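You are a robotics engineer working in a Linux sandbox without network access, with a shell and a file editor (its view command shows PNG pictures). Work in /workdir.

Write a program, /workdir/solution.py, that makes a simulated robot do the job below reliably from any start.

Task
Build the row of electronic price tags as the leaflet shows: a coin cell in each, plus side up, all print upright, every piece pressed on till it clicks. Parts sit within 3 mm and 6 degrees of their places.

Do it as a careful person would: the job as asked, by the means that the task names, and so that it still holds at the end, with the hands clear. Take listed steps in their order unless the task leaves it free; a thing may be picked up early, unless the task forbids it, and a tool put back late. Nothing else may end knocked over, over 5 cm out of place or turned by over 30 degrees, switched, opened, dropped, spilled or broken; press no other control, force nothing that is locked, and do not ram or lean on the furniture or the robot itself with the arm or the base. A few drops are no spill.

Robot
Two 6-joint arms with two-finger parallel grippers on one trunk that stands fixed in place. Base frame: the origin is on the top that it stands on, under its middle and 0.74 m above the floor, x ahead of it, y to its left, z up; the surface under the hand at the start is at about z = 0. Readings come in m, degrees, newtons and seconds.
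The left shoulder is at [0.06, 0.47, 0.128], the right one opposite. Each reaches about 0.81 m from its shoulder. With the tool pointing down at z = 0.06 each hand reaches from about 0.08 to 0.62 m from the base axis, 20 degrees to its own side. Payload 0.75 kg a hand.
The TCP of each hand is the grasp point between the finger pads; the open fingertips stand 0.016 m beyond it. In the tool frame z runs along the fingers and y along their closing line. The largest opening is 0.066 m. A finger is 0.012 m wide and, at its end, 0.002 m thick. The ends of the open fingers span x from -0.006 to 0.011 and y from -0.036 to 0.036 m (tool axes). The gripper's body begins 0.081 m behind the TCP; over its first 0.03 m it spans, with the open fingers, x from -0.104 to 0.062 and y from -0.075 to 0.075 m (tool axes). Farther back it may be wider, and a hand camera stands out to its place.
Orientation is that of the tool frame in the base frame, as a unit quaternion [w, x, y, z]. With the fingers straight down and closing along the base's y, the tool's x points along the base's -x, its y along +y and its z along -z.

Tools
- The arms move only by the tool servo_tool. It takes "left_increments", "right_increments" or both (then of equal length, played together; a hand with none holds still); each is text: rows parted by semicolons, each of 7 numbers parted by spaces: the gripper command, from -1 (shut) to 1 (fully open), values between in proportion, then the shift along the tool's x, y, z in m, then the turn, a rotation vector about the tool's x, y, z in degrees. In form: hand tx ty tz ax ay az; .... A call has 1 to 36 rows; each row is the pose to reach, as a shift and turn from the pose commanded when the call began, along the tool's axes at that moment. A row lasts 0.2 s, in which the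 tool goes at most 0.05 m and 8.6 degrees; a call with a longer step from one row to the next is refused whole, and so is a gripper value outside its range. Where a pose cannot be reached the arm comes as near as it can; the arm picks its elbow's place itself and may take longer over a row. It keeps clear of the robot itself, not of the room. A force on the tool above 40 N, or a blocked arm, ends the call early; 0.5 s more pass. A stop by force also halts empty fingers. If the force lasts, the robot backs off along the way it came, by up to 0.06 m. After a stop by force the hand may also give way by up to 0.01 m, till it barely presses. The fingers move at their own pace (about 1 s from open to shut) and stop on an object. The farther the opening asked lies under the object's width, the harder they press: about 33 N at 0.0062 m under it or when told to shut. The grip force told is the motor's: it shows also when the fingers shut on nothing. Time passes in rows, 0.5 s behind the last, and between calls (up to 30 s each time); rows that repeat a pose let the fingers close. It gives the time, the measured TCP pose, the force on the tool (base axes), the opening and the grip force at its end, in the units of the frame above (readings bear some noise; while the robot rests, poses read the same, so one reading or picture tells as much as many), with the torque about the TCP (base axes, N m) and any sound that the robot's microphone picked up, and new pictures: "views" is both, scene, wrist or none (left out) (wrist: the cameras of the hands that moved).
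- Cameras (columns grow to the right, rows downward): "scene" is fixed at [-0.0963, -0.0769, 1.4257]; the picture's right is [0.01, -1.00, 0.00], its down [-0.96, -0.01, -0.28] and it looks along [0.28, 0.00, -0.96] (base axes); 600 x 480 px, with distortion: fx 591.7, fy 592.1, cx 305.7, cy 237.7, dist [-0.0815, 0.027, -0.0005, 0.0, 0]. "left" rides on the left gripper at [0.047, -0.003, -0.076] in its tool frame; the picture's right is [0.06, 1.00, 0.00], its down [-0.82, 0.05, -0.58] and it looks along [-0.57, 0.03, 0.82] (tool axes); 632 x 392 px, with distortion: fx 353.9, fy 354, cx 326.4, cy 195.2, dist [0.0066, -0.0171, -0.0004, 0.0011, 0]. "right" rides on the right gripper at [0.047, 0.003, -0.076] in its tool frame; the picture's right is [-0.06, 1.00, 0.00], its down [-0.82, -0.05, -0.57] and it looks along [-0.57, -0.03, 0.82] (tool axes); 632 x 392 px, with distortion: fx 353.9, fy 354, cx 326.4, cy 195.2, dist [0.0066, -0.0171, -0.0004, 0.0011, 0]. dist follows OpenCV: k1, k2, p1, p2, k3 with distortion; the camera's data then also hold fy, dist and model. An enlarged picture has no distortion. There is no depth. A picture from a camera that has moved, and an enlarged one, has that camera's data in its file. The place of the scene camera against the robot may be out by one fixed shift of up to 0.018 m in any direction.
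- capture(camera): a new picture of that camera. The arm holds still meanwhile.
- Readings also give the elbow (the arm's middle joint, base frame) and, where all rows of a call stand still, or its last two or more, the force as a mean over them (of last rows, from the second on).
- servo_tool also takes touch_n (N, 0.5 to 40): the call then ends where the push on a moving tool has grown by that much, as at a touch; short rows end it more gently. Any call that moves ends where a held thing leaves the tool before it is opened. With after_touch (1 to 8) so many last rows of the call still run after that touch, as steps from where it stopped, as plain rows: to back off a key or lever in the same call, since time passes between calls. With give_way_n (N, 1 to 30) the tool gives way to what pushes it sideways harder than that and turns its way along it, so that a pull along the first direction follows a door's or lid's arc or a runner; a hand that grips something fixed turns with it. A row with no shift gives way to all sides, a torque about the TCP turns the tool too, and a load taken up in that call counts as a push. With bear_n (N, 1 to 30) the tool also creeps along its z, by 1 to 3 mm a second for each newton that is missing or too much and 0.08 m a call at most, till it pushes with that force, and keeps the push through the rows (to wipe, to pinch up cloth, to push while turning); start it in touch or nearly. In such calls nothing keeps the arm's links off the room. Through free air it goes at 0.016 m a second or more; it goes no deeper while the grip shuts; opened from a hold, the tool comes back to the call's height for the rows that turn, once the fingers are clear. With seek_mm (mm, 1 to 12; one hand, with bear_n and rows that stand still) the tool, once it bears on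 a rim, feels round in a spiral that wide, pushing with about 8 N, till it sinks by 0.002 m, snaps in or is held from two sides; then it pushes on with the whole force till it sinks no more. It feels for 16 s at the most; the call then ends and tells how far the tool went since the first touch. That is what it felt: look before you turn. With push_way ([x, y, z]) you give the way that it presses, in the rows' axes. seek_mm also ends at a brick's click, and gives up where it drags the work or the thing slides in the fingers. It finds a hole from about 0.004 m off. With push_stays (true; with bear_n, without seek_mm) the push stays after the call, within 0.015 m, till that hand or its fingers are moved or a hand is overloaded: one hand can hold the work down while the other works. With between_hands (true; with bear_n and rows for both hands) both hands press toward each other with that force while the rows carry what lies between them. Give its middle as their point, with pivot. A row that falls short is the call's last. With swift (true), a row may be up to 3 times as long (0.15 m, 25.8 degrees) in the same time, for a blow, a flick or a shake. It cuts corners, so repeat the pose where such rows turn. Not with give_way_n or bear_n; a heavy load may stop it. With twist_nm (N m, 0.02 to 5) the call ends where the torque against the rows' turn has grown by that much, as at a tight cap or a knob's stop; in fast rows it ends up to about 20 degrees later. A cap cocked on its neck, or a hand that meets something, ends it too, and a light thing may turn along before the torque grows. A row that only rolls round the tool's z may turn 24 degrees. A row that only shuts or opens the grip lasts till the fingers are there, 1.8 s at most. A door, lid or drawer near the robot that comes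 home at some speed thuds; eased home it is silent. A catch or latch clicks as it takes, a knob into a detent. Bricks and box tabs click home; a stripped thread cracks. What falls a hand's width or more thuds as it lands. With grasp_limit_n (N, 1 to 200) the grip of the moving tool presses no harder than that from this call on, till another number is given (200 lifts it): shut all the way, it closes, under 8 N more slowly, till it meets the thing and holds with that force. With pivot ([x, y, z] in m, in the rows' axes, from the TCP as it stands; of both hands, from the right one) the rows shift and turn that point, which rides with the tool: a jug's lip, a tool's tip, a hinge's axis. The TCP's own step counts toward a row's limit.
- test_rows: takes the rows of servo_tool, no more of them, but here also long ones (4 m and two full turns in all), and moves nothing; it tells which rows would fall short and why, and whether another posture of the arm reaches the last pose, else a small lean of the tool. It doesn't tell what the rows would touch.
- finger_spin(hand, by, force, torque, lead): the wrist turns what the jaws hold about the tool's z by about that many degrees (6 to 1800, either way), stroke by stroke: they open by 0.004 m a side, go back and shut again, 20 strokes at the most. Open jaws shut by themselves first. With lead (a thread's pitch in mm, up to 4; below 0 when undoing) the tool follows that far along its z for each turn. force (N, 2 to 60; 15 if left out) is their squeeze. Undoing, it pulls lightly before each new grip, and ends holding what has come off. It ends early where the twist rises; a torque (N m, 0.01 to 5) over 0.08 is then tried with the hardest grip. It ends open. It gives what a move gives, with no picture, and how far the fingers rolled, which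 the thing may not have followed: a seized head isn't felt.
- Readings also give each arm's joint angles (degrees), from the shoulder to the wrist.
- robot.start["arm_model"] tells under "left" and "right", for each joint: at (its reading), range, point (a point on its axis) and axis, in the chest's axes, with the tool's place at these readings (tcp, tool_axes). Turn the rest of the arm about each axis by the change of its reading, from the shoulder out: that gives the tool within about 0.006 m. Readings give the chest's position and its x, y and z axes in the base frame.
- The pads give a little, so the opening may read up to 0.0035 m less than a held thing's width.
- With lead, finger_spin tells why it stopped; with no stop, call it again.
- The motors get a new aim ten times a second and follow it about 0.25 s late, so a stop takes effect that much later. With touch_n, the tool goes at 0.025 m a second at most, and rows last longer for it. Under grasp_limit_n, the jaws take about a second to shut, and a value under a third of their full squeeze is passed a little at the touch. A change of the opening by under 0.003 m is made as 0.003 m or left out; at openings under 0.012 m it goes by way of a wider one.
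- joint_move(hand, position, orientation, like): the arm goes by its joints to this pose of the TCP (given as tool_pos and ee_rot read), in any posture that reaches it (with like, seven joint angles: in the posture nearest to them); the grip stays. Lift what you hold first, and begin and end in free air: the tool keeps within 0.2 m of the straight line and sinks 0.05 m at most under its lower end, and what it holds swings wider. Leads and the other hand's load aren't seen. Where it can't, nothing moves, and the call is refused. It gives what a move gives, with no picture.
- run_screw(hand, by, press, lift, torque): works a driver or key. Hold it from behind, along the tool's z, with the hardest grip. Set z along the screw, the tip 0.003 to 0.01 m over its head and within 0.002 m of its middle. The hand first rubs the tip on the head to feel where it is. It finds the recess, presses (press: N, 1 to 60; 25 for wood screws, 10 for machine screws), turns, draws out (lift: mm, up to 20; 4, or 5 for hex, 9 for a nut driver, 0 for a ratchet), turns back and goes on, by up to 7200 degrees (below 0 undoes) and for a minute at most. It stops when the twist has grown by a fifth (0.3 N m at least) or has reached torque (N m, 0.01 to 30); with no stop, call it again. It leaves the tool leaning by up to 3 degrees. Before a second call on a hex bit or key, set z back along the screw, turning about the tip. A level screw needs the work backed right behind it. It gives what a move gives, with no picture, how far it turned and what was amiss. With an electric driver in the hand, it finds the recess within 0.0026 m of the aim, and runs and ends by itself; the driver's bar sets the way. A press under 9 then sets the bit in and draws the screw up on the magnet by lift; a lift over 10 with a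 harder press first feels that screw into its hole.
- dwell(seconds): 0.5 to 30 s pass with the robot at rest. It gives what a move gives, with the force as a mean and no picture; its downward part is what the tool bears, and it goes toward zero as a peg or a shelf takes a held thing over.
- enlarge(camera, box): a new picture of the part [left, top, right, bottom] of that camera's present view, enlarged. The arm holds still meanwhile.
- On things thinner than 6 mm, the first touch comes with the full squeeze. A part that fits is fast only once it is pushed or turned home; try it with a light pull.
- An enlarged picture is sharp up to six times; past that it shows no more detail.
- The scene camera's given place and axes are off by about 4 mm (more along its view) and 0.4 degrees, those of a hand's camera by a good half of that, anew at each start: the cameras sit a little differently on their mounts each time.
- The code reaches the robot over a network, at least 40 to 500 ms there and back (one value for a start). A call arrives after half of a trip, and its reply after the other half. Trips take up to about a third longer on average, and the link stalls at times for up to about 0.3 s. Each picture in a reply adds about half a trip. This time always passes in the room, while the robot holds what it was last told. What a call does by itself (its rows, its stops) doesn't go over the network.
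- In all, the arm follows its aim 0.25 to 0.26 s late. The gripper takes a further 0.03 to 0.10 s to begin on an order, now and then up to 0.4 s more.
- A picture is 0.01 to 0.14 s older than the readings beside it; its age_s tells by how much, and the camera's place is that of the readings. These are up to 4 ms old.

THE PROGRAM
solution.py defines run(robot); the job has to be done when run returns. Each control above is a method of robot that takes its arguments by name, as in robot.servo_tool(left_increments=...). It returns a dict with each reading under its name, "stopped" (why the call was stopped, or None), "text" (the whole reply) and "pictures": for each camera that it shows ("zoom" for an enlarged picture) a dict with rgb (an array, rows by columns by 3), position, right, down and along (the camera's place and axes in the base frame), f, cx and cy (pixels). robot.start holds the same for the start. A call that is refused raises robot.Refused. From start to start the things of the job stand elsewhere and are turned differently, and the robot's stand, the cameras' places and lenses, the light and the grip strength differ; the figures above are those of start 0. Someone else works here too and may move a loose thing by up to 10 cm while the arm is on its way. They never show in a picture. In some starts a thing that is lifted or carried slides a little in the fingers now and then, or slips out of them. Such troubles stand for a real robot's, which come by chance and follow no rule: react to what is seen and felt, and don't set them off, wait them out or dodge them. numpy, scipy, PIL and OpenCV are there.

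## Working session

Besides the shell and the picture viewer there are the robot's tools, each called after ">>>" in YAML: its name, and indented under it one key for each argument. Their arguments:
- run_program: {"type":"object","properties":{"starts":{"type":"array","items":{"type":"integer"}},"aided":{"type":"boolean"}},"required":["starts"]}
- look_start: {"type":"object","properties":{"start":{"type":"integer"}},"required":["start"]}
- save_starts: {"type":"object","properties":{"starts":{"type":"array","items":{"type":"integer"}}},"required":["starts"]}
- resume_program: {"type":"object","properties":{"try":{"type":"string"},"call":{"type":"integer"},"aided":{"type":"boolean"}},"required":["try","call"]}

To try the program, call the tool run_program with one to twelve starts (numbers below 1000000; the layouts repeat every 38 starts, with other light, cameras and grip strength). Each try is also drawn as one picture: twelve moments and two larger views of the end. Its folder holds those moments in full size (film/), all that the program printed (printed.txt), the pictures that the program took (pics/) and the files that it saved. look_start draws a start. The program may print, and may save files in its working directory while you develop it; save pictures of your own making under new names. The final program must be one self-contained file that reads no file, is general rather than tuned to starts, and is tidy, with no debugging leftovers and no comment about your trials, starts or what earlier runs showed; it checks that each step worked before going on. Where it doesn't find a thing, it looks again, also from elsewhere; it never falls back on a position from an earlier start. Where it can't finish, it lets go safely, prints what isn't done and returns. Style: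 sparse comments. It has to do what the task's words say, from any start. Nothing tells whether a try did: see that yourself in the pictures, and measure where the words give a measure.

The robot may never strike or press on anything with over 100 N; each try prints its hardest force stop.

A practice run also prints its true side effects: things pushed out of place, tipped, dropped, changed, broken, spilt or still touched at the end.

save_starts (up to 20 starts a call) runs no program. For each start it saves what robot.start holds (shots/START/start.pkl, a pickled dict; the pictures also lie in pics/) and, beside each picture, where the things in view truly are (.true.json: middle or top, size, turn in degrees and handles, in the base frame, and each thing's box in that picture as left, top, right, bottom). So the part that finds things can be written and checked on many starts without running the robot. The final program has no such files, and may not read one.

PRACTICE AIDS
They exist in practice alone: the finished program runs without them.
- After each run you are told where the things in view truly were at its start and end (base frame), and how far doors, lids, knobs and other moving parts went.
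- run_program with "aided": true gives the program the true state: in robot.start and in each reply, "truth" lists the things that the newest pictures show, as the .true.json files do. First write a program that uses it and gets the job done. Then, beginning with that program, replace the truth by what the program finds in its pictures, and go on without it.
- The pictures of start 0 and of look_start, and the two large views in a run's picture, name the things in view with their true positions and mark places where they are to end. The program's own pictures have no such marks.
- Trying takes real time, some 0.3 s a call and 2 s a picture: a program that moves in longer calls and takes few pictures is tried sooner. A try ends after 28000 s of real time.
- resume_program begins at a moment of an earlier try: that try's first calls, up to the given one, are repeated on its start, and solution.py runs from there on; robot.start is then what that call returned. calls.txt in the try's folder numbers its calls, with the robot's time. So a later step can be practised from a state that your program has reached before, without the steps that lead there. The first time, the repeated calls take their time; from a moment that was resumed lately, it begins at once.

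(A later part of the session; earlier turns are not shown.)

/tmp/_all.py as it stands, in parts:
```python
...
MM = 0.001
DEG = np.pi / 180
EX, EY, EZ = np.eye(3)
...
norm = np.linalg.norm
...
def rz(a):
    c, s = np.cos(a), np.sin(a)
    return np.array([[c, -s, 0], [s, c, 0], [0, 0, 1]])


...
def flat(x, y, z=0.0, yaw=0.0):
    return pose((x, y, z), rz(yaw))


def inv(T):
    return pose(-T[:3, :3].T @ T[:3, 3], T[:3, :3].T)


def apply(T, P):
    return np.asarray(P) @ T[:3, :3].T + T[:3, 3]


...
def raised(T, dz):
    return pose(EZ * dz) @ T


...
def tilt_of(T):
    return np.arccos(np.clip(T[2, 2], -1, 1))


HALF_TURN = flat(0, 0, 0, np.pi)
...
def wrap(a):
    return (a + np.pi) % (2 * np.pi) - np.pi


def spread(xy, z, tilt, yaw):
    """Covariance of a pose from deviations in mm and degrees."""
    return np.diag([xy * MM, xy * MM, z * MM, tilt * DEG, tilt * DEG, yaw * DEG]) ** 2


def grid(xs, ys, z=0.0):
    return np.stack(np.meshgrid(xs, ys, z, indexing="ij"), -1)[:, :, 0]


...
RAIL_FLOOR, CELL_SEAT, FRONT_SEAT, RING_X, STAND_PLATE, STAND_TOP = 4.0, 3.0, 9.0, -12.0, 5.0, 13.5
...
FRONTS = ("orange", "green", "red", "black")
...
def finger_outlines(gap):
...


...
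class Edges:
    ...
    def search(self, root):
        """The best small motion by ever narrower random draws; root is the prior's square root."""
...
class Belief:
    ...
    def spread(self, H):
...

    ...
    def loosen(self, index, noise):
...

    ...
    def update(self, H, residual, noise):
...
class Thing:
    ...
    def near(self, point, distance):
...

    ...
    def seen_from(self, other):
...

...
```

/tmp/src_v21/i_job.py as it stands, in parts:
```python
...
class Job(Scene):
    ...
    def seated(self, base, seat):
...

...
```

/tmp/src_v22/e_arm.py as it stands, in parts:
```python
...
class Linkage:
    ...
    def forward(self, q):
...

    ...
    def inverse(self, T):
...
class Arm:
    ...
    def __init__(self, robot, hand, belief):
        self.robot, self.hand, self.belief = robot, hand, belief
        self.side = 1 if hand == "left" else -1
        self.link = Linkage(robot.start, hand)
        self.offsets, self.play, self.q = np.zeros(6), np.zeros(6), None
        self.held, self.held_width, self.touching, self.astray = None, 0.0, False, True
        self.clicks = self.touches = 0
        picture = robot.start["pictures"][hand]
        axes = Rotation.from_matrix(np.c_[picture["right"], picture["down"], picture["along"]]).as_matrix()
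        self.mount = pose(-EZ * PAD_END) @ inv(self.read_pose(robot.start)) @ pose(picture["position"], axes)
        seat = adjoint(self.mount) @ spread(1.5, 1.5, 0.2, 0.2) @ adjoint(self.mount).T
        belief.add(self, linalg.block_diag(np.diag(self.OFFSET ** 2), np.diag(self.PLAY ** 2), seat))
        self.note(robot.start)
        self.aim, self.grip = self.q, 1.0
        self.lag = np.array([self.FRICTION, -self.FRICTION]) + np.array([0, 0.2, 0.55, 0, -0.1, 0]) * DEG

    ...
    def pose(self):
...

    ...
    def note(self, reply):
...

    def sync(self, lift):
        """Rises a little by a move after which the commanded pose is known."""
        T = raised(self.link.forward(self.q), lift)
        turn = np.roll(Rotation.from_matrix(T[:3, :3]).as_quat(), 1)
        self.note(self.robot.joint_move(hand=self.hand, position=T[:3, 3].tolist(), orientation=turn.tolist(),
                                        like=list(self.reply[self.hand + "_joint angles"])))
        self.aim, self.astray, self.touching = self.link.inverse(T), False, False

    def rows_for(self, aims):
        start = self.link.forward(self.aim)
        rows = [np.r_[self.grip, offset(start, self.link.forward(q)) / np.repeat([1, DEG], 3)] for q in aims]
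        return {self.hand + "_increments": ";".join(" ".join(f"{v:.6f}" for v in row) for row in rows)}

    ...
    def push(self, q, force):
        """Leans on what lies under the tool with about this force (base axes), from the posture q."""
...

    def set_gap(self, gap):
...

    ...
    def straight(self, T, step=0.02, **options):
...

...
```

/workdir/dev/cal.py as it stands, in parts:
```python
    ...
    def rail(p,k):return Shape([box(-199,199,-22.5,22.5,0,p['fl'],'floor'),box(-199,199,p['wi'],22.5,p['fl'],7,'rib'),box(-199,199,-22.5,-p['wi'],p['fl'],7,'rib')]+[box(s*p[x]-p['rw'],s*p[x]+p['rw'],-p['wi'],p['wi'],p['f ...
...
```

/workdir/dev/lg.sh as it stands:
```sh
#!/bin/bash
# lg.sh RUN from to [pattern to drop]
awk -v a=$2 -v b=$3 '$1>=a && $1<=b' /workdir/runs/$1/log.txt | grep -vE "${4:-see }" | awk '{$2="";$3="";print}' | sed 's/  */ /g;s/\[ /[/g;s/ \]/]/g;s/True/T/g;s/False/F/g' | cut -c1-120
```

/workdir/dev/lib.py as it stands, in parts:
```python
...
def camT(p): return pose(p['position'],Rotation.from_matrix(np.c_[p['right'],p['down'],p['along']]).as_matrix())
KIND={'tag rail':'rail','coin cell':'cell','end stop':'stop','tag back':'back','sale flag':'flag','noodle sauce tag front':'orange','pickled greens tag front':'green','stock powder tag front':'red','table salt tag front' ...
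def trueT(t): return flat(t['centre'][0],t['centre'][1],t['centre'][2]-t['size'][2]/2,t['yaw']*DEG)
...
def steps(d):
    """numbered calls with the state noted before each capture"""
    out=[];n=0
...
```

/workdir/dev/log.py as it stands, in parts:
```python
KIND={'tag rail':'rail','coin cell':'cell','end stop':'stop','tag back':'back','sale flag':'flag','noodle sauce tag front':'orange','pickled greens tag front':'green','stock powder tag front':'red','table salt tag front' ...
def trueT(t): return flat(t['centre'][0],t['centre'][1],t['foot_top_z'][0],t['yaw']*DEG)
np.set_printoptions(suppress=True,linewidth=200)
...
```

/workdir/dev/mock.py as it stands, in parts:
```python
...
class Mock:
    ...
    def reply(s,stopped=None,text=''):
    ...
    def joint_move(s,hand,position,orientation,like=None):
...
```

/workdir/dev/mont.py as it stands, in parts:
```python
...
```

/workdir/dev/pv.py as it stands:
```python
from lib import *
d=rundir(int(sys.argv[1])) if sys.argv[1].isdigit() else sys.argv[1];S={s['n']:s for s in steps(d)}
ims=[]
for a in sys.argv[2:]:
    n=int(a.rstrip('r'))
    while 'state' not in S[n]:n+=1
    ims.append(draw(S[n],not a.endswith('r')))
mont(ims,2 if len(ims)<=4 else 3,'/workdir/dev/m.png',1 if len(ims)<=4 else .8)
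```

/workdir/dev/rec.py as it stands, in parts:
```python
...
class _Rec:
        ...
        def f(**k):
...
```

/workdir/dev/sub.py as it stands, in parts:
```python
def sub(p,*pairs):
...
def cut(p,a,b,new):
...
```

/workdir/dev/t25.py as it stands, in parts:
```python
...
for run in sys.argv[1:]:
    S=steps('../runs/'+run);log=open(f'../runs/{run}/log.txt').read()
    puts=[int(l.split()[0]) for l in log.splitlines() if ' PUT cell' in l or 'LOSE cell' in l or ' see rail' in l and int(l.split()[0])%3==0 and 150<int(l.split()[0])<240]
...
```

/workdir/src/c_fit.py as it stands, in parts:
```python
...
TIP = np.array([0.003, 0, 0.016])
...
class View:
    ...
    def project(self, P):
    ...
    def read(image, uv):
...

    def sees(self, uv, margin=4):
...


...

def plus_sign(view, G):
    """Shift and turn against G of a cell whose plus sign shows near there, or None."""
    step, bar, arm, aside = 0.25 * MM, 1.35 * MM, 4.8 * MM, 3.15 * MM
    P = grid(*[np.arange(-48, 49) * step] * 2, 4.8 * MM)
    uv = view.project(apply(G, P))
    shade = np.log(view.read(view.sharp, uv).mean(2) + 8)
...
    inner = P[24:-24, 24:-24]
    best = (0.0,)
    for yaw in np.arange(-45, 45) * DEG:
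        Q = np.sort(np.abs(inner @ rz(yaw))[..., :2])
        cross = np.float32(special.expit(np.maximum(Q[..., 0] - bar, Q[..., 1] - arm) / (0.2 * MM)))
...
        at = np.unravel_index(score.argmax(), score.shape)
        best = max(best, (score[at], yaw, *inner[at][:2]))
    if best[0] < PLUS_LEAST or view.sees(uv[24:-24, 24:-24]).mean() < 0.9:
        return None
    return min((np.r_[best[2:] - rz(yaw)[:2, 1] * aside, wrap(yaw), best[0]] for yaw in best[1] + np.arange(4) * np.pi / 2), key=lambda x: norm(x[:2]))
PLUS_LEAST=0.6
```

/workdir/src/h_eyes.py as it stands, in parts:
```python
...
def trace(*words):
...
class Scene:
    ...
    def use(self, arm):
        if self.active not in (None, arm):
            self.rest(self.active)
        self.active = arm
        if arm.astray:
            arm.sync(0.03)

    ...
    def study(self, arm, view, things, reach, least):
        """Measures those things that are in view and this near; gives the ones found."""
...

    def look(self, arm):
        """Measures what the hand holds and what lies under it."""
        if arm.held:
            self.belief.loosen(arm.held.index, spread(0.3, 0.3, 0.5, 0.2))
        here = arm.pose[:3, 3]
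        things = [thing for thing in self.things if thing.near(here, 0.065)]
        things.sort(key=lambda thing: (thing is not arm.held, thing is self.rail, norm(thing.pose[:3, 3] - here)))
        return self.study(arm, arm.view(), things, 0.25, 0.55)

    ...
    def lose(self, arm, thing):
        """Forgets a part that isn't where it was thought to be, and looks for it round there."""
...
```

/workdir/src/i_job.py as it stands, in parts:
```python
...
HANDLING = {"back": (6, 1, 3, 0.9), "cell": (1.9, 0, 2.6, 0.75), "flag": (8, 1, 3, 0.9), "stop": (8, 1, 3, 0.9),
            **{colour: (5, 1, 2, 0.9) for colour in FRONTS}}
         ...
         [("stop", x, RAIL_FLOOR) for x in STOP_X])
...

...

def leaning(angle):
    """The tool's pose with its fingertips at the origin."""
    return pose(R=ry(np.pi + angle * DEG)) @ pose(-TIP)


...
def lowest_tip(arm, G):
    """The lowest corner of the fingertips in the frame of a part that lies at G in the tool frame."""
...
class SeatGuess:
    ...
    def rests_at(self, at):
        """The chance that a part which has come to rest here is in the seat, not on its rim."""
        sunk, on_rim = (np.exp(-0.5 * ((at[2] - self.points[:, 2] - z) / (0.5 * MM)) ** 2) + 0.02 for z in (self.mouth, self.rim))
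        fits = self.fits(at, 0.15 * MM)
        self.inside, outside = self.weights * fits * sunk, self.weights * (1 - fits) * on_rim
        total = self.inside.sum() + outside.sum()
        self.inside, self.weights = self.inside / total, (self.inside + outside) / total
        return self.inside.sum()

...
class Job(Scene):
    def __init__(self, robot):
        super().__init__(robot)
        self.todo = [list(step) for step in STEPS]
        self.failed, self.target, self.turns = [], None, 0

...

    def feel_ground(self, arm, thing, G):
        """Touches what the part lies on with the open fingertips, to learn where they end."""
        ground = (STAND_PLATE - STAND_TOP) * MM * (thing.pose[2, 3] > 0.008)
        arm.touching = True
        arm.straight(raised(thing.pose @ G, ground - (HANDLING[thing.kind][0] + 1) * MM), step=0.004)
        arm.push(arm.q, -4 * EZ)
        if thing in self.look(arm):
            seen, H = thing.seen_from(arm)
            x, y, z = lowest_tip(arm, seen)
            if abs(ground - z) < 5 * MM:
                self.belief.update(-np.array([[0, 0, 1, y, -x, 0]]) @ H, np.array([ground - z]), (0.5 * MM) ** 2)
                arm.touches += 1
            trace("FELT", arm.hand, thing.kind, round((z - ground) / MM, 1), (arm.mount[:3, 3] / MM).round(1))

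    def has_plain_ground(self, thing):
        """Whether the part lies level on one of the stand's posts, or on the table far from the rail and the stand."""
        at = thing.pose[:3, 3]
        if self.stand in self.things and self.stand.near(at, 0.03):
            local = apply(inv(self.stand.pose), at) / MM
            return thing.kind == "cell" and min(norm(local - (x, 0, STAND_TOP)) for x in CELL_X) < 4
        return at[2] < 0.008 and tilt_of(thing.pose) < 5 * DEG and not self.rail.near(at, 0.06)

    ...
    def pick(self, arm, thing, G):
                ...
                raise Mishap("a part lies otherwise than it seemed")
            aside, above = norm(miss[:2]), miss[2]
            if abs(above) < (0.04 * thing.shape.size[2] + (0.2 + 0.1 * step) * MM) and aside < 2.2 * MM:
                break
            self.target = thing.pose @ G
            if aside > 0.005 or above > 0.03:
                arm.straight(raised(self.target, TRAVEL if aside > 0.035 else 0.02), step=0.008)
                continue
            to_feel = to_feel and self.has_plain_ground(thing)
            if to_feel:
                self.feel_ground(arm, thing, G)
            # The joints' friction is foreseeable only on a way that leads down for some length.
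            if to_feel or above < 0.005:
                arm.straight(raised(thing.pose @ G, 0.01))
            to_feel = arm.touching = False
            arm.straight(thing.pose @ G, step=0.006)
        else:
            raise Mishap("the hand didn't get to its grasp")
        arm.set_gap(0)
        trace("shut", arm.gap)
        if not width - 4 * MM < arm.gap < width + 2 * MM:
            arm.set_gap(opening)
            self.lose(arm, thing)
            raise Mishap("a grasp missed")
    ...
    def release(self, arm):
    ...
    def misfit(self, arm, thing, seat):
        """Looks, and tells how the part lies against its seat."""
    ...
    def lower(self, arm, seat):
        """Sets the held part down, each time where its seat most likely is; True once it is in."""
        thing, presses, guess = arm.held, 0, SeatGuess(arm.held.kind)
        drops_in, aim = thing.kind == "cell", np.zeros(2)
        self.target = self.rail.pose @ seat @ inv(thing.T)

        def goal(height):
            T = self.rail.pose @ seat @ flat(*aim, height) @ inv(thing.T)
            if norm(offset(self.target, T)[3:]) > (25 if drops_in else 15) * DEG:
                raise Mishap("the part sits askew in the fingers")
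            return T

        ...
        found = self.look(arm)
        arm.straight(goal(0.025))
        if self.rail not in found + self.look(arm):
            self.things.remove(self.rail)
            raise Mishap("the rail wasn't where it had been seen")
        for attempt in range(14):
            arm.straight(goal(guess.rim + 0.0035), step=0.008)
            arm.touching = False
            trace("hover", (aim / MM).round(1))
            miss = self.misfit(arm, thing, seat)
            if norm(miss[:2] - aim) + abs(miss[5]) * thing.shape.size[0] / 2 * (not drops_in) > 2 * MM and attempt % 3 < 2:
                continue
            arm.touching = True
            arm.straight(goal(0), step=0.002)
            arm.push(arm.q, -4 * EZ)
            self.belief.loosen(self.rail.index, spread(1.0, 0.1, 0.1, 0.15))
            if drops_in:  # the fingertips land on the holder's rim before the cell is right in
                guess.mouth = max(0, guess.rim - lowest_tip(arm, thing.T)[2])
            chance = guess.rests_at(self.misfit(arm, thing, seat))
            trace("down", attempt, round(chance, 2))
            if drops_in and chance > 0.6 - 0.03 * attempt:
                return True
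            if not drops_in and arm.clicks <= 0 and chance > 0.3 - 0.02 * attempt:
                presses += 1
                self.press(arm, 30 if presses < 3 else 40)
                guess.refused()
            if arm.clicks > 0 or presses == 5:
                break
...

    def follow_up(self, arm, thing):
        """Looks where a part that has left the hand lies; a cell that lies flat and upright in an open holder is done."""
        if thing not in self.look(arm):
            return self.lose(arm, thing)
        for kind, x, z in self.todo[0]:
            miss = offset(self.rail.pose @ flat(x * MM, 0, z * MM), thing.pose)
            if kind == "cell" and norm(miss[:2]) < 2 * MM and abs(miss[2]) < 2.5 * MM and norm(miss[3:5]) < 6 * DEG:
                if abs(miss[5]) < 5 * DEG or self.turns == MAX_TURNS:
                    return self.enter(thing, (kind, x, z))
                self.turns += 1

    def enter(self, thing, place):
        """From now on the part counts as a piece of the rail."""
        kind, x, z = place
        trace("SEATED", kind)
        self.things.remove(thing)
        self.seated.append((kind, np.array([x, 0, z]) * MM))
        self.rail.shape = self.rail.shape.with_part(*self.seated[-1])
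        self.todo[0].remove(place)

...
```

View /workdir/dev/m.png

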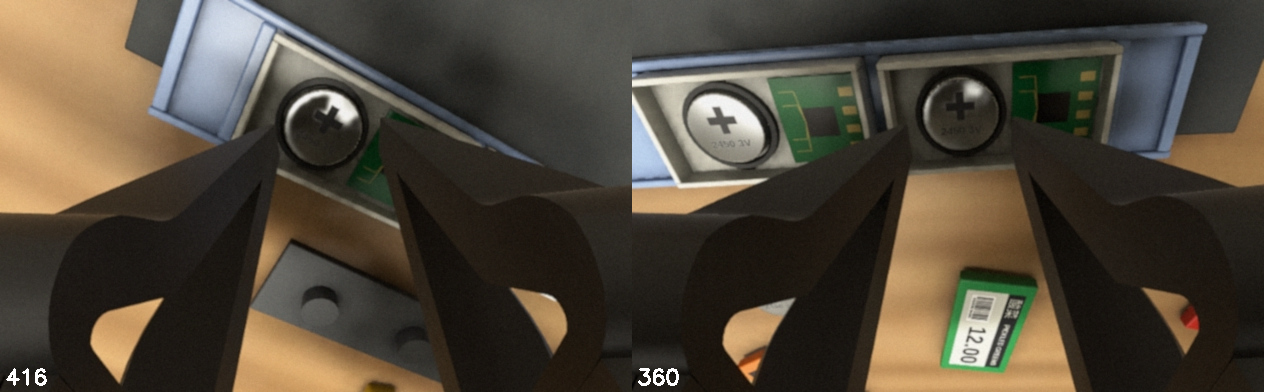

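```bash
cd /workdir/dev && cat > _e.py <<'E'
from sub import *
cut('c_fit.py','def plus_sign',None,'''def plus_sign(view, G):
    """Shift and turn against G of a cell whose plus sign shows near there, or None."""
    bar, half, aside = 1.35 * MM, 4.8 * MM, 3.15 * MM
    P = grid(*[np.arange(-52, 53) * 0.25 * MM] * 2, 4.8 * MM)
    uv, inner, best = view.project(apply(G, P)), P[24:-24, 24:-24], (0.0,)
    if view.sees(uv[28:-28, 28:-28]).mean() < 0.9:
        return None
    shade = np.log(view.read(view.sharp, uv).mean(2) + 8)
    shade -= cv2.GaussianBlur(shade, (0, 0), 6)
    for yaw in np.arange(90) * DEG:
        Q = np.sort(np.abs(P[28:-28, 28:-28] @ rz(yaw))[..., :2])
        cross = np.float32(special.expit(np.maximum(Q[..., 0] - bar, Q[..., 1] - half) / (0.2 * MM)))
        score = cv2.matchTemplate(shade, cross - cv2.GaussianBlur(cross, (0, 0), 6), cv2.TM_CCOEFF_NORMED)
        best = max(best, (score.max(), yaw, *inner.reshape(-1, 3)[score.argmax(), :2]))
    if best[0] < 0.5:
        return None
    poses = [np.r_[best[2:] - rz(yaw)[:2, 1] * aside, wrap(yaw)] for yaw in best[1] + np.arange(4) * np.pi / 2]
    return min(poses, key=lambda x: norm(x[:2]) + abs(x[2]) * 0.6 * MM)
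''')
cut('e_arm.py','    def sync(','    def rows_for','''    def sync(self, lift):
        """Rises a little by a move after which the commanded pose is known; a stretched arm also draws in."""
        here = self.link.forward(self.q)
        inward = (self.link.shoulder - here[:3, 3]) * (1, 1, 0)
        goals = [pose(inward * share + EZ * lift) @ here for share in np.linspace(0, 0.1, 11)]
        T = next((T for T in goals if self.link.inverse(T)[2] > 25 * DEG), goals[-1])
        turn = np.roll(Rotation.from_matrix(T[:3, :3]).as_quat(), 1)
        self.note(self.robot.joint_move(hand=self.hand, position=T[:3, 3].tolist(), orientation=turn.tolist(),
                                        like=list(self.reply[self.hand + "_joint angles"])))
        self.aim, self.astray, self.touching = self.link.inverse(T), False, False

''')
sub('e_arm.py',('spread(1.5, 1.5, 0.2, 0.2)','spread(1.7, 2.5, 0.2, 0.2)'))
sub('h_eyes.py',('arm.sync(0.03)','arm.sync(0.03 * (arm.pose[2, 3] < 0.12))'),
('''    def look(self, arm):''','''    def look(self, arm, view=None):'''),
('return self.study(arm, arm.view(), things, 0.25, 0.55)','return self.study(arm, view or arm.view(), things, 0.25, 0.55)'))
cut('i_job.py','    def feel_ground','    def has_plain_ground','''    def feel_ground(self, arm, thing, G):
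        """Touches what the part lies on with the open fingertips, to learn where they end; True if that is far off."""
        ground = (STAND_PLATE - STAND_TOP) * MM * (thing.pose[2, 3] > 0.008)
        arm.touching = True
        arm.straight(raised(thing.pose @ G, ground - (HANDLING[thing.kind][0] + 1) * MM), step=0.004)
        arm.push(arm.q, -4 * EZ)
        if thing not in self.look(arm):
            return False
        seen, H = thing.seen_from(arm)
        x, y, z = lowest_tip(arm, seen)
        trace("FELT", arm.hand, thing.kind, round((z - ground) / MM, 1), (arm.mount[:3, 3] / MM).round(1))
        if abs(ground - z) > 9 * MM:
            return False
        far_off = abs(ground - z) > 2.5 * MM
        self.belief.loosen(arm.index[14:15], far_off * (ground - z) ** 2)
        self.belief.update(-np.array([[0, 0, 1, y, -x, 0]]) @ H, np.array([ground - z]), (0.5 * MM) ** 2)
        arm.touches += 1
        return far_off

''')
cut('i_job.py','    def follow_up','    def enter(','''    def adjust_cell(self, arm, seat, x, y, yaw):
        """Shifts and turns a cell in its holder, with the fingertips on the holder's rim."""
        yaw = np.clip(yaw, -30 * DEG, 30 * DEG)
        start, end = (pose(apply(self.rail.pose @ seat, (x * share, y * share, 1.5 * MM)), rz(turn) @ arm.pose[:3, :3]) @ pose(-TIP)
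                      for share, turn in ((1, yaw / 2), (-0.5, -yaw / 2)))
        arm.straight(raised(start, 0.012), step=0.008, grip=0.029 / 0.033 - 1)
        arm.touching = True
        arm.straight(start, step=0.004)
        arm.set_gap(0)
        arm.straight(end)
        self.release(arm)

    def follow_up(self, arm, thing):
        """Looks where a part that has left the hand lies; a cell that lies upright in an open holder is done."""
        by_holder, moves = thing.kind == "cell" and self.rail.near(thing.pose[:3, 3], 0.01), [0.025, -0.05]
        for attempt in range(9):
            view = arm.view()
            found = self.look(arm, view)
            signs = [(place, plus_sign(view, inv(arm.pose) @ self.rail.pose @ seat_of(place))) for place in self.todo[0] if by_holder]
            place, sign = next(((place, sign) for place, sign in signs if sign is not None), (None, None))
            trace("SIGN", place and (sign / (MM, MM, DEG)).round(1))
            lenience = 1 + attempt / 8
            if place and norm(sign[:2]) < 1.2 * MM * lenience and (abs(sign[2]) < 4.5 * DEG or attempt == 8):
                return self.enter(thing, place)
            if place:
                self.adjust_cell(arm, seat_of(place), *sign)
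            elif by_holder and moves:
                arm.straight(raised(arm.pose, 0.005) @ pose(EY * moves.pop(0)))
            else:
                break
        if thing not in found:
            self.lose(arm, thing)

''')
sub('i_job.py',
('''            to_feel = to_feel and self.has_plain_ground(thing)
            if to_feel:
                self.feel_ground(arm, thing, G)
            # The joints' friction is foreseeable only on a way that leads down for some length.
            if to_feel or above < 0.005:
                arm.straight(raised(thing.pose @ G, 0.01))
            to_feel = arm.touching = False
''','''            if to_feel and self.has_plain_ground(thing):
                for _ in range(3):
                    if not self.feel_ground(arm, thing, G):
                        break
            # The joints' friction is foreseeable only on a way that leads down for some length.
            if arm.touching or above < 0.005:
                arm.straight(raised(thing.pose @ G, 0.01))
            to_feel = arm.touching = False
'''),
('MAX_SETBACKS, MAX_SURVEYS, MAX_TURNS, DRAG = 16, 5, 4, 0.05','MAX_SETBACKS, MAX_SURVEYS, DRAG = 16, 5, 0.05'),
('self.failed, self.target, self.turns = [], None, 0','self.failed, self.target = [], None'),
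('''def leaning(angle):''','''def seat_of(place):
    return flat(place[1] * MM, 0, place[2] * MM)


def leaning(angle):'''),
('''            kind, x, z = place
            wanted = sum(other[0] == kind for other in self.todo[0])
            for seat in [flat(x * MM, 0, z * MM, turn) for turn in (0, np.pi)[:1 + (kind == "stop")]]:''','''            kind = place[0]
            wanted = sum(other[0] == kind for other in self.todo[0])
            for seat in [seat_of(place), seat_of(place) @ HALF_TURN][:1 + (kind == "stop")]:'''),
('''        kind, x, z = place
        trace("SEATED", kind)
        self.things.remove(thing)
        self.seated.append((kind, np.array([x, 0, z]) * MM))
''','''        trace("SEATED", place[0])
        self.things.remove(thing)
        self.seated.append((place[0], seat_of(place)[:3, 3]))
'''),
('''        sunk, on_rim = (np.exp(-0.5 * ((at[2] - self.points[:, 2] - z) / (0.5 * MM)) ** 2) + 0.02 for z in (self.mouth, self.rim))
''','''        z = at[2] - self.points[:, 2]
        sunk, on_rim = (np.exp(-0.5 * (np.maximum(d, 0) / (0.5 * MM)) ** 2) + 0.02 for d in (z - self.mouth, self.rim - z))
'''),
('guess.mouth = max(0, guess.rim - lowest_tip(arm, thing.T)[2])','guess.mouth = np.clip(guess.rim - lowest_tip(arm, thing.T)[2], 0, 1.5 * MM)'),
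('drops_in, aim = thing.kind == "cell", np.zeros(2)','drops_in, aim, drift = thing.kind == "cell", np.zeros(2), np.zeros(2)'),
('flat(*aim, height)','flat(*aim - drift, height)'),
('trace("hover", (aim / MM).round(1))','trace("hover", (aim / MM).round(1), (drift / MM).round(1))'),
('if norm(miss[:2] - aim) +','if norm(miss[:2] - aim + drift / 2) +'),
('''            chance = guess.rests_at(self.misfit(arm, thing, seat))
''','''            miss = self.misfit(arm, thing, seat)
            chance = guess.rests_at(miss)
            drift += 0.55 * np.clip(miss[:2] - aim, -2 * MM, 2 * MM)
'''),
)
E
python3 _e.py; ./lg.sh 023_start7 540 642 | grep -E "PLAN|hover|miss green|down|held|push|!!" | grep -v pick | cut -c1-125 | head -48
```

```text
540 PLAN green [0.121 0.04 0.002] -0.057 left 0.0
551 held [1. 0.2 0.6 -0.7 0.1 -0.1]
557 hover [0. 0.]
558 miss green [1. 0.1 5.9 0.4 -0.5 -0.1] T T true 0.7 1.1 8 yaw 0 tilt 3
561 miss green [0.4 0.3 -0.3 0.4 -0.3 -0.] T T true -0.3 1.0 2 yaw 0 tilt 3
561 down 0 0.89
562 push 15 [7.25, -6.34, 17.73] 0 [0.4 -0.4 0.2 -0.3 -0.3 -0.1]
563 push 20 [-1.15, 2.53, 19.12] 0 [0.5 -0.8 0.2 -0.2 0. 0.]
564 push 25 [1.49, 0.56, 26.14] 0 [0.6 -0.9 0.4 -0.1 0.1 -0.]
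565 push 30 [-2.54, 4.62, 28.48] 0 [0.9 -1.1 0.7 -0.1 0.3 0.1]
567 hover [0. 0.]
568 miss green [-0.7 -1.8 2.8 -0.8 -0.6 -0.1] T T true -1.1 -1.1 5 yaw 0 tilt 4
571 miss green [0.4 -0.1 -0. 0.5 -0.1 -0.1] T T true -0.3 1.0 3 yaw 0 tilt 3
571 down 1 0.92
572 push 15 [0.88, 0.57, 17.73] 0 [0.1 0.1 0.4 -0. -0. 0.]
573 push 20 [2.65, -0.55, 21.99] 0 [0.3 -0. 0.5 0. 0. 0.]
574 push 25 [1.09, 1.52, 25.29] 0 [0.4 -0.4 0.6 0. 0.2 -0.]
575 push 30 [10.91, -8.15, 32.93] 0 [0.5 -0.5 2.1 -0.1 -0.1 -0.1]
577 hover [0.2 0.]
578 miss green [2.6 -0.7 7. -0.2 -1.2 0.1] T T true 1.8 0.2 8 yaw 0 tilt 4
581 miss green [0.4 -0.3 0.1 -0.1 -0.5 -0.1] T T true -0.3 1.0 2 yaw 0 tilt 3
581 down 2 0.82
582 push 15 [4.98, -3.22, 17.89] 0 [0.1 -0.2 0.3 -0.1 -0.1 0.]
583 push 20 [1.61, 1.58, 20.58] 0 [0.1 -0.5 0.4 -0.1 -0.1 0.]
584 push 25 [-2.11, 5.51, 23.79] 0 [0.3 -0.8 0.8 0.2 -0. 0.]
585 push 30 [3.41, 0.54, 31.33] 0 [0.3 -0.9 1. 0.1 -0.3 -0.2]
586 push 35 [6.78, -2.2, 34.02] 0 [0.5 -1.1 1.4 0.1 -0.1 -0.2]
587 push 40 [-1.72, 6.21, 36.09] 0 [0.6 -1.4 1.6 0.2 -0.1 -0.2]
589 hover [0. 0.]
590 miss green [0.2 -0.3 6.3 0.2 -0.8 -0.1] T T true -0.3 1.0 8 yaw 0 tilt 4
593 miss green [0.5 -0.6 0.1 -0.4 -0.1 -0.3] T T true -0.2 0.0 2 yaw 0 tilt 4
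593 down 3 0.55
594 push 15 [0.07, 1.89, 16.89] 0 [0.3 -0.2 0.4 0.2 -0.2 -0.1]
595 push 20 [3.75, -1.18, 21.83] 0 [0.3 -0.4 0.5 -0. -0.3 -0.2]
596 push 25 [4.32, -0.8, 27.51] 0 [0.1 -1. 0.7 0.2 -0.5 -0.2]
597 push 30 [4.59, -0.83, 31.56] 0 [0.1 -1.1 0.8 0.2 -0.5 -0.3]
598 push 35 [1.8, 2.72, 34.25] 0 [-0.1 -1.2 1. 0.2 -0.6 -0.3]
599 !! servo_tool stopped in row 7 (left hand): the force on the tool passed its limit at 40 N (the readings are from af
599 push 40 [5.5, 0.04, 40.26] 0 [-0.2 -1.3 0.3 0.1 -0.6 -0.3]
601 hover [-0.5 -0.2]
602 miss green [0.4 -0.5 16.9 0.8 -1.9 -0.] T F true -0.4 2.0 15 yaw 0 tilt 4
605 miss green [1.6 0.4 10.4 1. -1.7 -0.] T F true 1.5 3.2 9 yaw 0 tilt 3
605 down 4 0.13
606 hover [-0.5 -0.2]
607 miss green [1.9 3.3 17.2 -0.2 -1. 0.1] T T true 1.4 4.2 16 yaw 0 tilt 3
610 miss green [1.1 -0.4 3.1 -0.4 -1.1 -0.1] T T true 0.9 -0.9 3 yaw 0 tilt 3
610 down 5 0.19
611 hover [-0.5 -0.2]
```

```bash
cd /workdir/dev && ./lg.sh 023_start7 395 1000 | grep -E "miss (green|black|orange|flag|red)|push|heard|SEATED|PLAN" | grep -v pick | awk '/miss/{m=$0;next}/push/{if($3==15){sub(/ T T/,"",m);printf "\n%s ->",m};printf " %s",$3;next}/heard/{printf " SNAP";next}/PLAN/{printf "\n%s",$0}' | cut -c1-150; python3 pv.py ../runs/023_start7 561r 581r 593r 915r
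```

```text
406 miss red [-0.2 -0.3 1.1 0.5 -0.2 -0.1] true 0.1 1.0 2 yaw 0 tilt 3 -> 15 20 SNAP 25
412 PLAN orange [0.121 -0.065 -0.] -0.135 left -0.74
436 miss orange [0.5 0.3 1.4 0.8 0.2 0.1] true -0.5 0.2 2 yaw 0 tilt 3 -> 15 20 25 30
446 miss orange [-0.1 -0. 1.1 0.6 0.4 0.3] true -0.5 0.2 2 yaw 0 tilt 3 -> 15 20 SNAP 25
452 PLAN black [0.136 -0.309 0.002] 0.135 right -3.54
471 PLAN black [0.181 -0.238 0.001] 0.135 right 0.0
497 miss black [-1.8 -0.3 -0.5 -0.5 0.4 0.1] true -0.6 1.7 3 yaw 0 tilt 3 -> 15 20 25 30
507 miss black [1.1 0.8 -0.3 -0.3 0. -0.] true 2.4 1.0 2 yaw 0 tilt 1 -> 15 20 25 30
517 miss black [0.7 0.2 0.8 -0.2 0.1 -0.] true 0.4 0.8 1 yaw 0 tilt 0 -> 15 SNAP 20
522 PLAN green [0.399 -0.442 0.002] -0.057 right -9.09
540 PLAN green [0.121 0.04 0.002] -0.057 left 0.0
561 miss green [0.4 0.3 -0.3 0.4 -0.3 -0.] true -0.3 1.0 2 yaw 0 tilt 3 -> 15 20 25 30
571 miss green [0.4 -0.1 -0. 0.5 -0.1 -0.1] true -0.3 1.0 3 yaw 0 tilt 3 -> 15 20 25 30
581 miss green [0.4 -0.3 0.1 -0.1 -0.5 -0.1] true -0.3 1.0 2 yaw 0 tilt 3 -> 15 20 25 30 35 40
593 miss green [0.5 -0.6 0.1 -0.4 -0.1 -0.3] true -0.2 0.0 2 yaw 0 tilt 4 -> 15 20 25 30 35 40
634 miss green [0.6 -0.8 4.6 0.1 -1. 0.1] true 0.9 0.1 7 yaw -1 tilt 1 -> 15 20 25 30 35 40
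649 PLAN green [0.4 0.319 0.003] -0.057 left -0.22
674 miss green [-0.7 0.3 1.4 -0.4 0.5 -0.6] true -0.2 1.0 2 yaw -1 tilt 1 -> 15 20 25 30
689 miss green [-1. 0.1 0.6 0.1 0.2 0.1] true -0.1 0.0 1 yaw 0 tilt 0 -> 15 20 25 30
699 miss green [-1.1 -0.4 0.4 -0.1 0.6 0.1] true -1.1 -0.1 1 yaw 0 tilt 1 -> 15 20 25 30 35 40
743 miss green [-1. -0.3 0.5 -0. 0.2 0.2] true -0.1 1.0 1 yaw 0 tilt 0 -> 15 20 25 30 35 40
769 PLAN green [0.401 0.319 0.002] -0.057 left -0.7
793 miss green [0.6 0.2 -0. 0.6 0. 0.1] true 0.9 1.1 1 yaw 0 tilt 0 -> 15 20 25 30
805 miss green [0.6 0.1 -0.2 0.4 0.1 0.2] true -0.1 1.0 1 yaw 0 tilt 1 -> 15 20 25 30
815 miss green [0.3 -0.4 -0.1 0.2 -0.3 -0.1] true -0.1 0.0 1 yaw 0 tilt 0 -> 15 20 25 30 35 40
827 miss green [0.5 -0.1 -0.2 0.3 0.1 -0.2] true -0.1 0.0 1 yaw 0 tilt 0 -> 15 20 25 30 35 40
866 miss green [1. 0. 1.2 0.3 -0.1 -0.] true -0.1 0.0 1 yaw -1 tilt 1 -> 15 20 25 30 35 40
882 PLAN green [0.401 0.319 0.003] -0.057 left -0.8
902 miss green [-0. -0. 1.7 0.4 -0.1 0.] true -0.1 1.0 1 yaw 0 tilt 1 -> 15 20 25 30
914 miss green [0.3 0. 1.3 -0.1 0.1 -0.1] true -0.1 0.0 1 yaw 0 tilt 1 -> 15 20 25 30
924 miss green [0.1 0.1 1.1 -0. -0.3 -0.2] true -0.1 0.0 1 yaw -1 tilt 1 -> 15 SNAP 20
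929 PLAN flag [0.439 -0.512 0.001] 0.0 right -3.17
948 PLAN flag [0.339 -0.501 -0.] 0.0 right -0.8
972 miss flag [1.6 -0.4 -0.7 0.5 -0.5 -0.1] T F true -0.3 6.0 5 yaw 0 tilt 1 -> 15 20 25 30
994 miss flag [0.6 0.2 -1.6 0.2 -0.3 0.] true 0.0 0.0 0 yaw 0 tilt 3 -> 15 SNAP 20
999 PLAN stop [0.278 -0.062 0.] 0.185 right 0.0
```

View /workdir/dev/m.png

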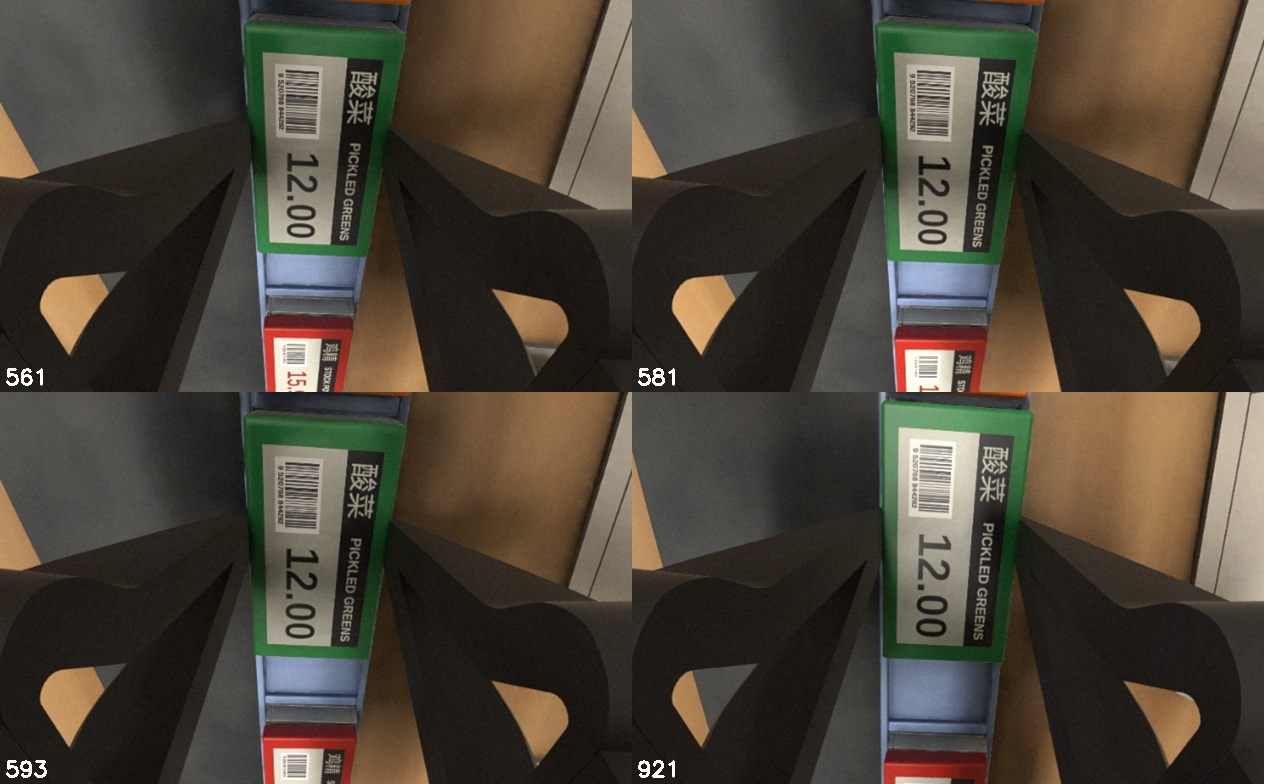

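```bash
cd /workdir/dev && cat > t26.py <<'E'
from lib import *
import re
for run in sys.argv[1:]:
    S=steps('../runs/'+run);L=open(f'../runs/{run}/log.txt').read().splitlines();m=None
    for i,l in enumerate(L):
        w=l.split()
        if w[3]=='miss':m=l
        if w[3]=='push' and w[4]=='15':
            n=int(w[0]);f=[];snap=False
            for l2 in L[i-1:]:
                w2=l2.split()
                if 'snap' in l2:snap=True
                if w2[3]=='push':f.append(w2[4])
                if w2[3] in('hover','SEATED','MISHAP'):break
            st=[s for s in S if s['n']<=n and 'state' in s][-1]['state'];h=[t for t in st['things'] if t[2]][0]
            G=inv(h[1])@st['pose'];P=apply(G,np.vstack(finger_outlines(st['gap'])))
            if h[0] in FRONTS:print(run[4:],n,h[0][:3],'tips %.1f'%(P[:,2].min()/MM),'gap %.1f'%(st['gap']/MM),'lean',round(180-tilt_of(G)/DEG),re.sub(r'\s+',' ',re.search(r'\[.*\]',m)[0]),f[-1],'SNAP'*snap)
E
python3 t26.py 023_start7 023_start31 023_start5 023_start10 022_start24
```

```text
start7 407 red tips 4.5 gap 36.7 lean 10 [-0.2 -0.3 1.1 0.5 -0.2 -0.1] 25 SNAP
start7 437 ora tips 4.9 gap 36.7 lean 1 [0.5 0.3 1.4 0.8 0.2 0.1] 30 
start7 447 ora tips 3.9 gap 36.7 lean 1 [-0.1 -0. 1.1 0.6 0.4 0.3] 25 SNAP
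start7 498 bla tips 5.6 gap 36.7 lean 1 [-1.8 -0.3 -0.5 -0.5 0.4 0.1] 30 
start7 508 bla tips 3.9 gap 37.0 lean 3 [ 1.1 0.8 -0.3 -0.3 0. -0. ] 30 
start7 518 bla tips 2.7 gap 37.0 lean 4 [ 0.7 0.2 0.8 -0.2 0.1 -0. ] 20 SNAP
start7 562 gre tips 4.0 gap 36.7 lean 1 [ 0.4 0.3 -0.3 0.4 -0.3 -0. ] 30 
start7 572 gre tips 3.5 gap 36.7 lean 2 [ 0.4 -0.1 -0. 0.5 -0.1 -0.1] 30 
start7 582 gre tips 2.1 gap 36.7 lean 3 [ 0.4 -0.3 0.1 -0.1 -0.5 -0.1] 40 
start7 594 gre tips 1.2 gap 36.7 lean 4 [ 0.5 -0.6 0.1 -0.4 -0.1 -0.3] 40 
start7 635 gre tips 0.2 gap 36.7 lean 6 [ 0.6 -0.8 4.6 0.1 -1. 0.1] 40 
start7 675 gre tips 6.1 gap 36.7 lean 1 [-0.7 0.3 1.4 -0.4 0.5 -0.6] 30 
start7 690 gre tips 4.5 gap 36.7 lean 2 [-1. 0.1 0.6 0.1 0.2 0.1] 30 
start7 700 gre tips 3.7 gap 36.7 lean 2 [-1.1 -0.4 0.4 -0.1 0.6 0.1] 40 
start7 744 gre tips 1.3 gap 36.7 lean 2 [-1. -0.3 0.5 -0. 0.2 0.2] 40 
start7 794 gre tips 5.3 gap 36.7 lean 0 [ 0.6 0.2 -0. 0.6 0. 0.1] 30 
start7 806 gre tips 4.0 gap 36.7 lean 3 [ 0.6 0.1 -0.2 0.4 0.1 0.2] 30 
start7 816 gre tips 3.0 gap 36.7 lean 5 [ 0.3 -0.4 -0.1 0.2 -0.3 -0.1] 40 
start7 828 gre tips 1.2 gap 36.7 lean 7 [ 0.5 -0.1 -0.2 0.3 0.1 -0.2] 40 
start7 867 gre tips -0.2 gap 36.7 lean 8 [ 1. 0. 1.2 0.3 -0.1 -0. ] 40 
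start7 903 gre tips 3.8 gap 36.7 lean 19 [-0. -0. 1.7 0.4 -0.1 0. ] 30 
start7 915 gre tips 2.6 gap 36.7 lean 17 [ 0.3 0. 1.3 -0.1 0.1 -0.1] 30 
start7 925 gre tips 1.9 gap 36.7 lean 16 [ 0.1 0.1 1.1 -0. -0.3 -0.2] 20 SNAP
start31 441 gre tips 4.2 gap 36.9 lean 0 [-0.1 0. 1.1 -0.2 0.5 0.1] 25 SNAP
start31 467 red tips 5.5 gap 36.9 lean 0 [-1.4 0.3 0.2 0.2 0.3 0.1] 15 SNAP
start31 499 bla tips 4.5 gap 36.9 lean 1 [ 0.8 -0.3 1.5 0.5 0.4 0.2] 20 SNAP
start31 527 ora tips 3.9 gap 36.9 lean 10 [-0.6 0.2 1.4 -0.1 0.5 0. ] 15 SNAP
start5 395 ora tips 3.3 gap 36.7 lean 10 [-0.3 -0. 1.6 0.1 0.2 -0.4] 25 SNAP
start5 427 gre tips 4.1 gap 36.7 lean 10 [-0.7 0.3 1.7 0.1 0.3 -0.5] 15 SNAP
start5 452 red tips 3.1 gap 36.7 lean 20 [-1. 0.4 0.6 0.3 0.1 -0.2] 20 SNAP
start5 477 bla tips 4.4 gap 36.7 lean 1 [-0.2 -0. 0.8 0.6 0.9 0. ] 25 SNAP
start10 555 red tips 5.1 gap 36.7 lean 1 [-0.3 -0. 0.8 0.3 0.4 -0.1] 20 SNAP
start10 580 bla tips 5.1 gap 36.7 lean 0 [-0.4 0.3 1.1 0.3 0.6 0.2] 20 SNAP
start10 605 gre tips 2.6 gap 36.7 lean 20 [-0.6 -0.4 0.8 -0. 0.5 -0.2] 15 SNAP
start10 648 ora tips 4.2 gap 36.7 lean 1 [ 0.5 -0.4 0.7 0.3 0.2 0.1] 20 SNAP
start24 333 bla tips 4.6 gap 36.8 lean 1 [-1. 0. 1.4 0.1 -0.1 0. ] 15 SNAP
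start24 361 red tips 6.0 gap 36.8 lean 7 [ 0.8 -0.3 0.4 -0.2 -0.6 -0.1] 20 SNAP
start24 417 ora tips 5.1 gap 36.8 lean 0 [ 0.3 -0.1 1.2 0.1 -0.2 -0.3] 25 SNAP
start24 472 gre tips 5.5 gap 36.8 lean 1 [ 1. -0.1 0.7 0.7 0. -0. ] 20 SNAP
```

```bash
cd /workdir/dev && cat > t27.py <<'E'
from lib import *
S=steps('../runs/'+sys.argv[1])
for s in S:
    if s['n'] in map(int,sys.argv[3:]):
        tr=s['r']['truth'];f=[t for t in tr if sys.argv[2] in t['name']][0]
        print(s['n'],*[(t['name'].split()[-1],[round(v*1000) for v in t['centre']+t['foot_top_z']],t['yaw'],t['tilt']) for t in tr if norm(np.subtract(t['centre'],f['centre']))<.02 or t['name']=='tag rail'])
E
python3 t27.py 023_start7 greens 561 571 581 593 674 689 699 793 805 815 827 902 914 924 931; python3 t27.py 023_start10 greens 604; python3 t27.py 023_start31 greens 440
```

```text
561 ('rail', [408, 43, 6, 0, 12], 85.0, 4) ('cell', [416, 90, 14, 11, 18], -49.0, 3) ('front', [414, 100, 21, 15, 27], -95.0, 3) ('back', [413, 100, 12, 5, 19], -95.0, 4)
571 ('rail', [407, 44, 6, 0, 13], 85.0, 4) ('cell', [415, 91, 14, 11, 18], -49.0, 3) ('front', [413, 101, 21, 16, 27], -95.0, 3) ('back', [412, 101, 12, 5, 19], -95.0, 4)
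581 ('rail', [406, 45, 6, 0, 13], 85.0, 4) ('cell', [415, 91, 14, 11, 18], -49.0, 3) ('front', [412, 102, 21, 15, 28], -95.0, 3) ('back', [412, 101, 12, 5, 19], -95.0, 4)
593 ('rail', [404, 46, 6, 0, 13], 85.0, 4) ('cell', [403, 92, 15, 11, 19], -54.0, 4) ('front', [409, 103, 22, 15, 28], -95.0, 4) ('back', [409, 103, 12, 5, 19], -95.0, 4)
674 ('rail', [400, 47, 7, 2, 11], 86.0, 1) ('cell', [400, 92, 15, 12, 18], -50.0, 1) ('front', [405, 104, 22, 17, 28], -95.0, 1) ('back', [404, 104, 12, 7, 18], -94.0, 1)
689 ('rail', [401, 48, 6, 3, 10], 86.0, 0) ('cell', [405, 92, 15, 12, 17], -35.0, 0) ('front', [405, 105, 22, 17, 27], -94.0, 0) ('back', [405, 105, 13, 7, 18], -94.0, 0)
699 ('rail', [401, 48, 6, 3, 10], 86.0, 1) ('cell', [404, 92, 15, 12, 17], -35.0, 1) ('front', [405, 106, 22, 17, 27], -94.0, 1) ('back', [405, 105, 13, 7, 18], -94.0, 1)
793 ('rail', [396, 50, 6, 3, 10], 87.0, 0) ('cell', [397, 95, 15, 12, 17], -33.0, 0) ('front', [400, 106, 22, 17, 27], -93.0, 0) ('back', [399, 106, 13, 7, 18], -94.0, 0)
805 ('rail', [397, 51, 6, 3, 10], 87.0, 0) ('cell', [396, 96, 15, 12, 18], -32.0, 1) ('front', [401, 108, 22, 17, 27], -93.0, 1) ('back', [401, 108, 13, 7, 18], -94.0, 0)
815 ('rail', [399, 52, 6, 3, 10], 87.0, 0) ('cell', [402, 96, 15, 12, 18], -37.0, 0) ('front', [402, 109, 22, 17, 27], -93.0, 0) ('back', [402, 109, 13, 7, 18], -94.0, 0)
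827 ('rail', [400, 51, 6, 3, 10], 87.0, 0) ('cell', [402, 95, 15, 12, 17], -36.0, 0) ('front', [403, 108, 22, 17, 27], -93.0, 0) ('back', [403, 108, 13, 7, 18], -93.0, 0)
902 ('rail', [401, 46, 6, 3, 10], 87.0, 0) ('cell', [401, 92, 15, 12, 18], -29.0, 1) ('front', [405, 103, 22, 17, 27], -93.0, 1) ('back', [405, 103, 13, 7, 18], -94.0, 0)
914 ('rail', [401, 46, 6, 3, 10], 87.0, 0) ('cell', [400, 91, 15, 12, 18], -29.0, 1) ('front', [404, 103, 22, 17, 27], -93.0, 1) ('back', [404, 103, 13, 7, 18], -93.0, 0)
924 ('rail', [401, 47, 6, 3, 10], 87.0, 0) ('cell', [399, 91, 15, 12, 18], -28.0, 1) ('front', [404, 104, 22, 17, 27], -94.0, 1) ('back', [404, 104, 13, 7, 18], -94.0, 0)
931 ('rail', [400, 47, 7, 3, 10], 87.0, 0) ('cell', [398, 88, 14, 11, 16], -28.0, 0) ('front', [403, 104, 21, 16, 25], -93.0, 0) ('back', [403, 104, 13, 7, 18], -94.0, 0)
604 ('rail', [298, 60, 6, 3, 10], -92.0, 0) ('cell', [301, 129, 13, 10, 15], -92.0, 0) ('front', [300, 116, 22, 17, 27], -93.0, 1) ('back', [300, 116, 13, 7, 18], -92.0, 0)
440 ('rail', [348, -81, 7, 3, 10], 92.0, 1) ('cell', [345, -11, 13, 10, 15], -88.0, 1) ('front', [346, -23, 22, 17, 27], -88.0, 1) ('back', [346, -24, 13, 7, 18], -88.0, 1)
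```

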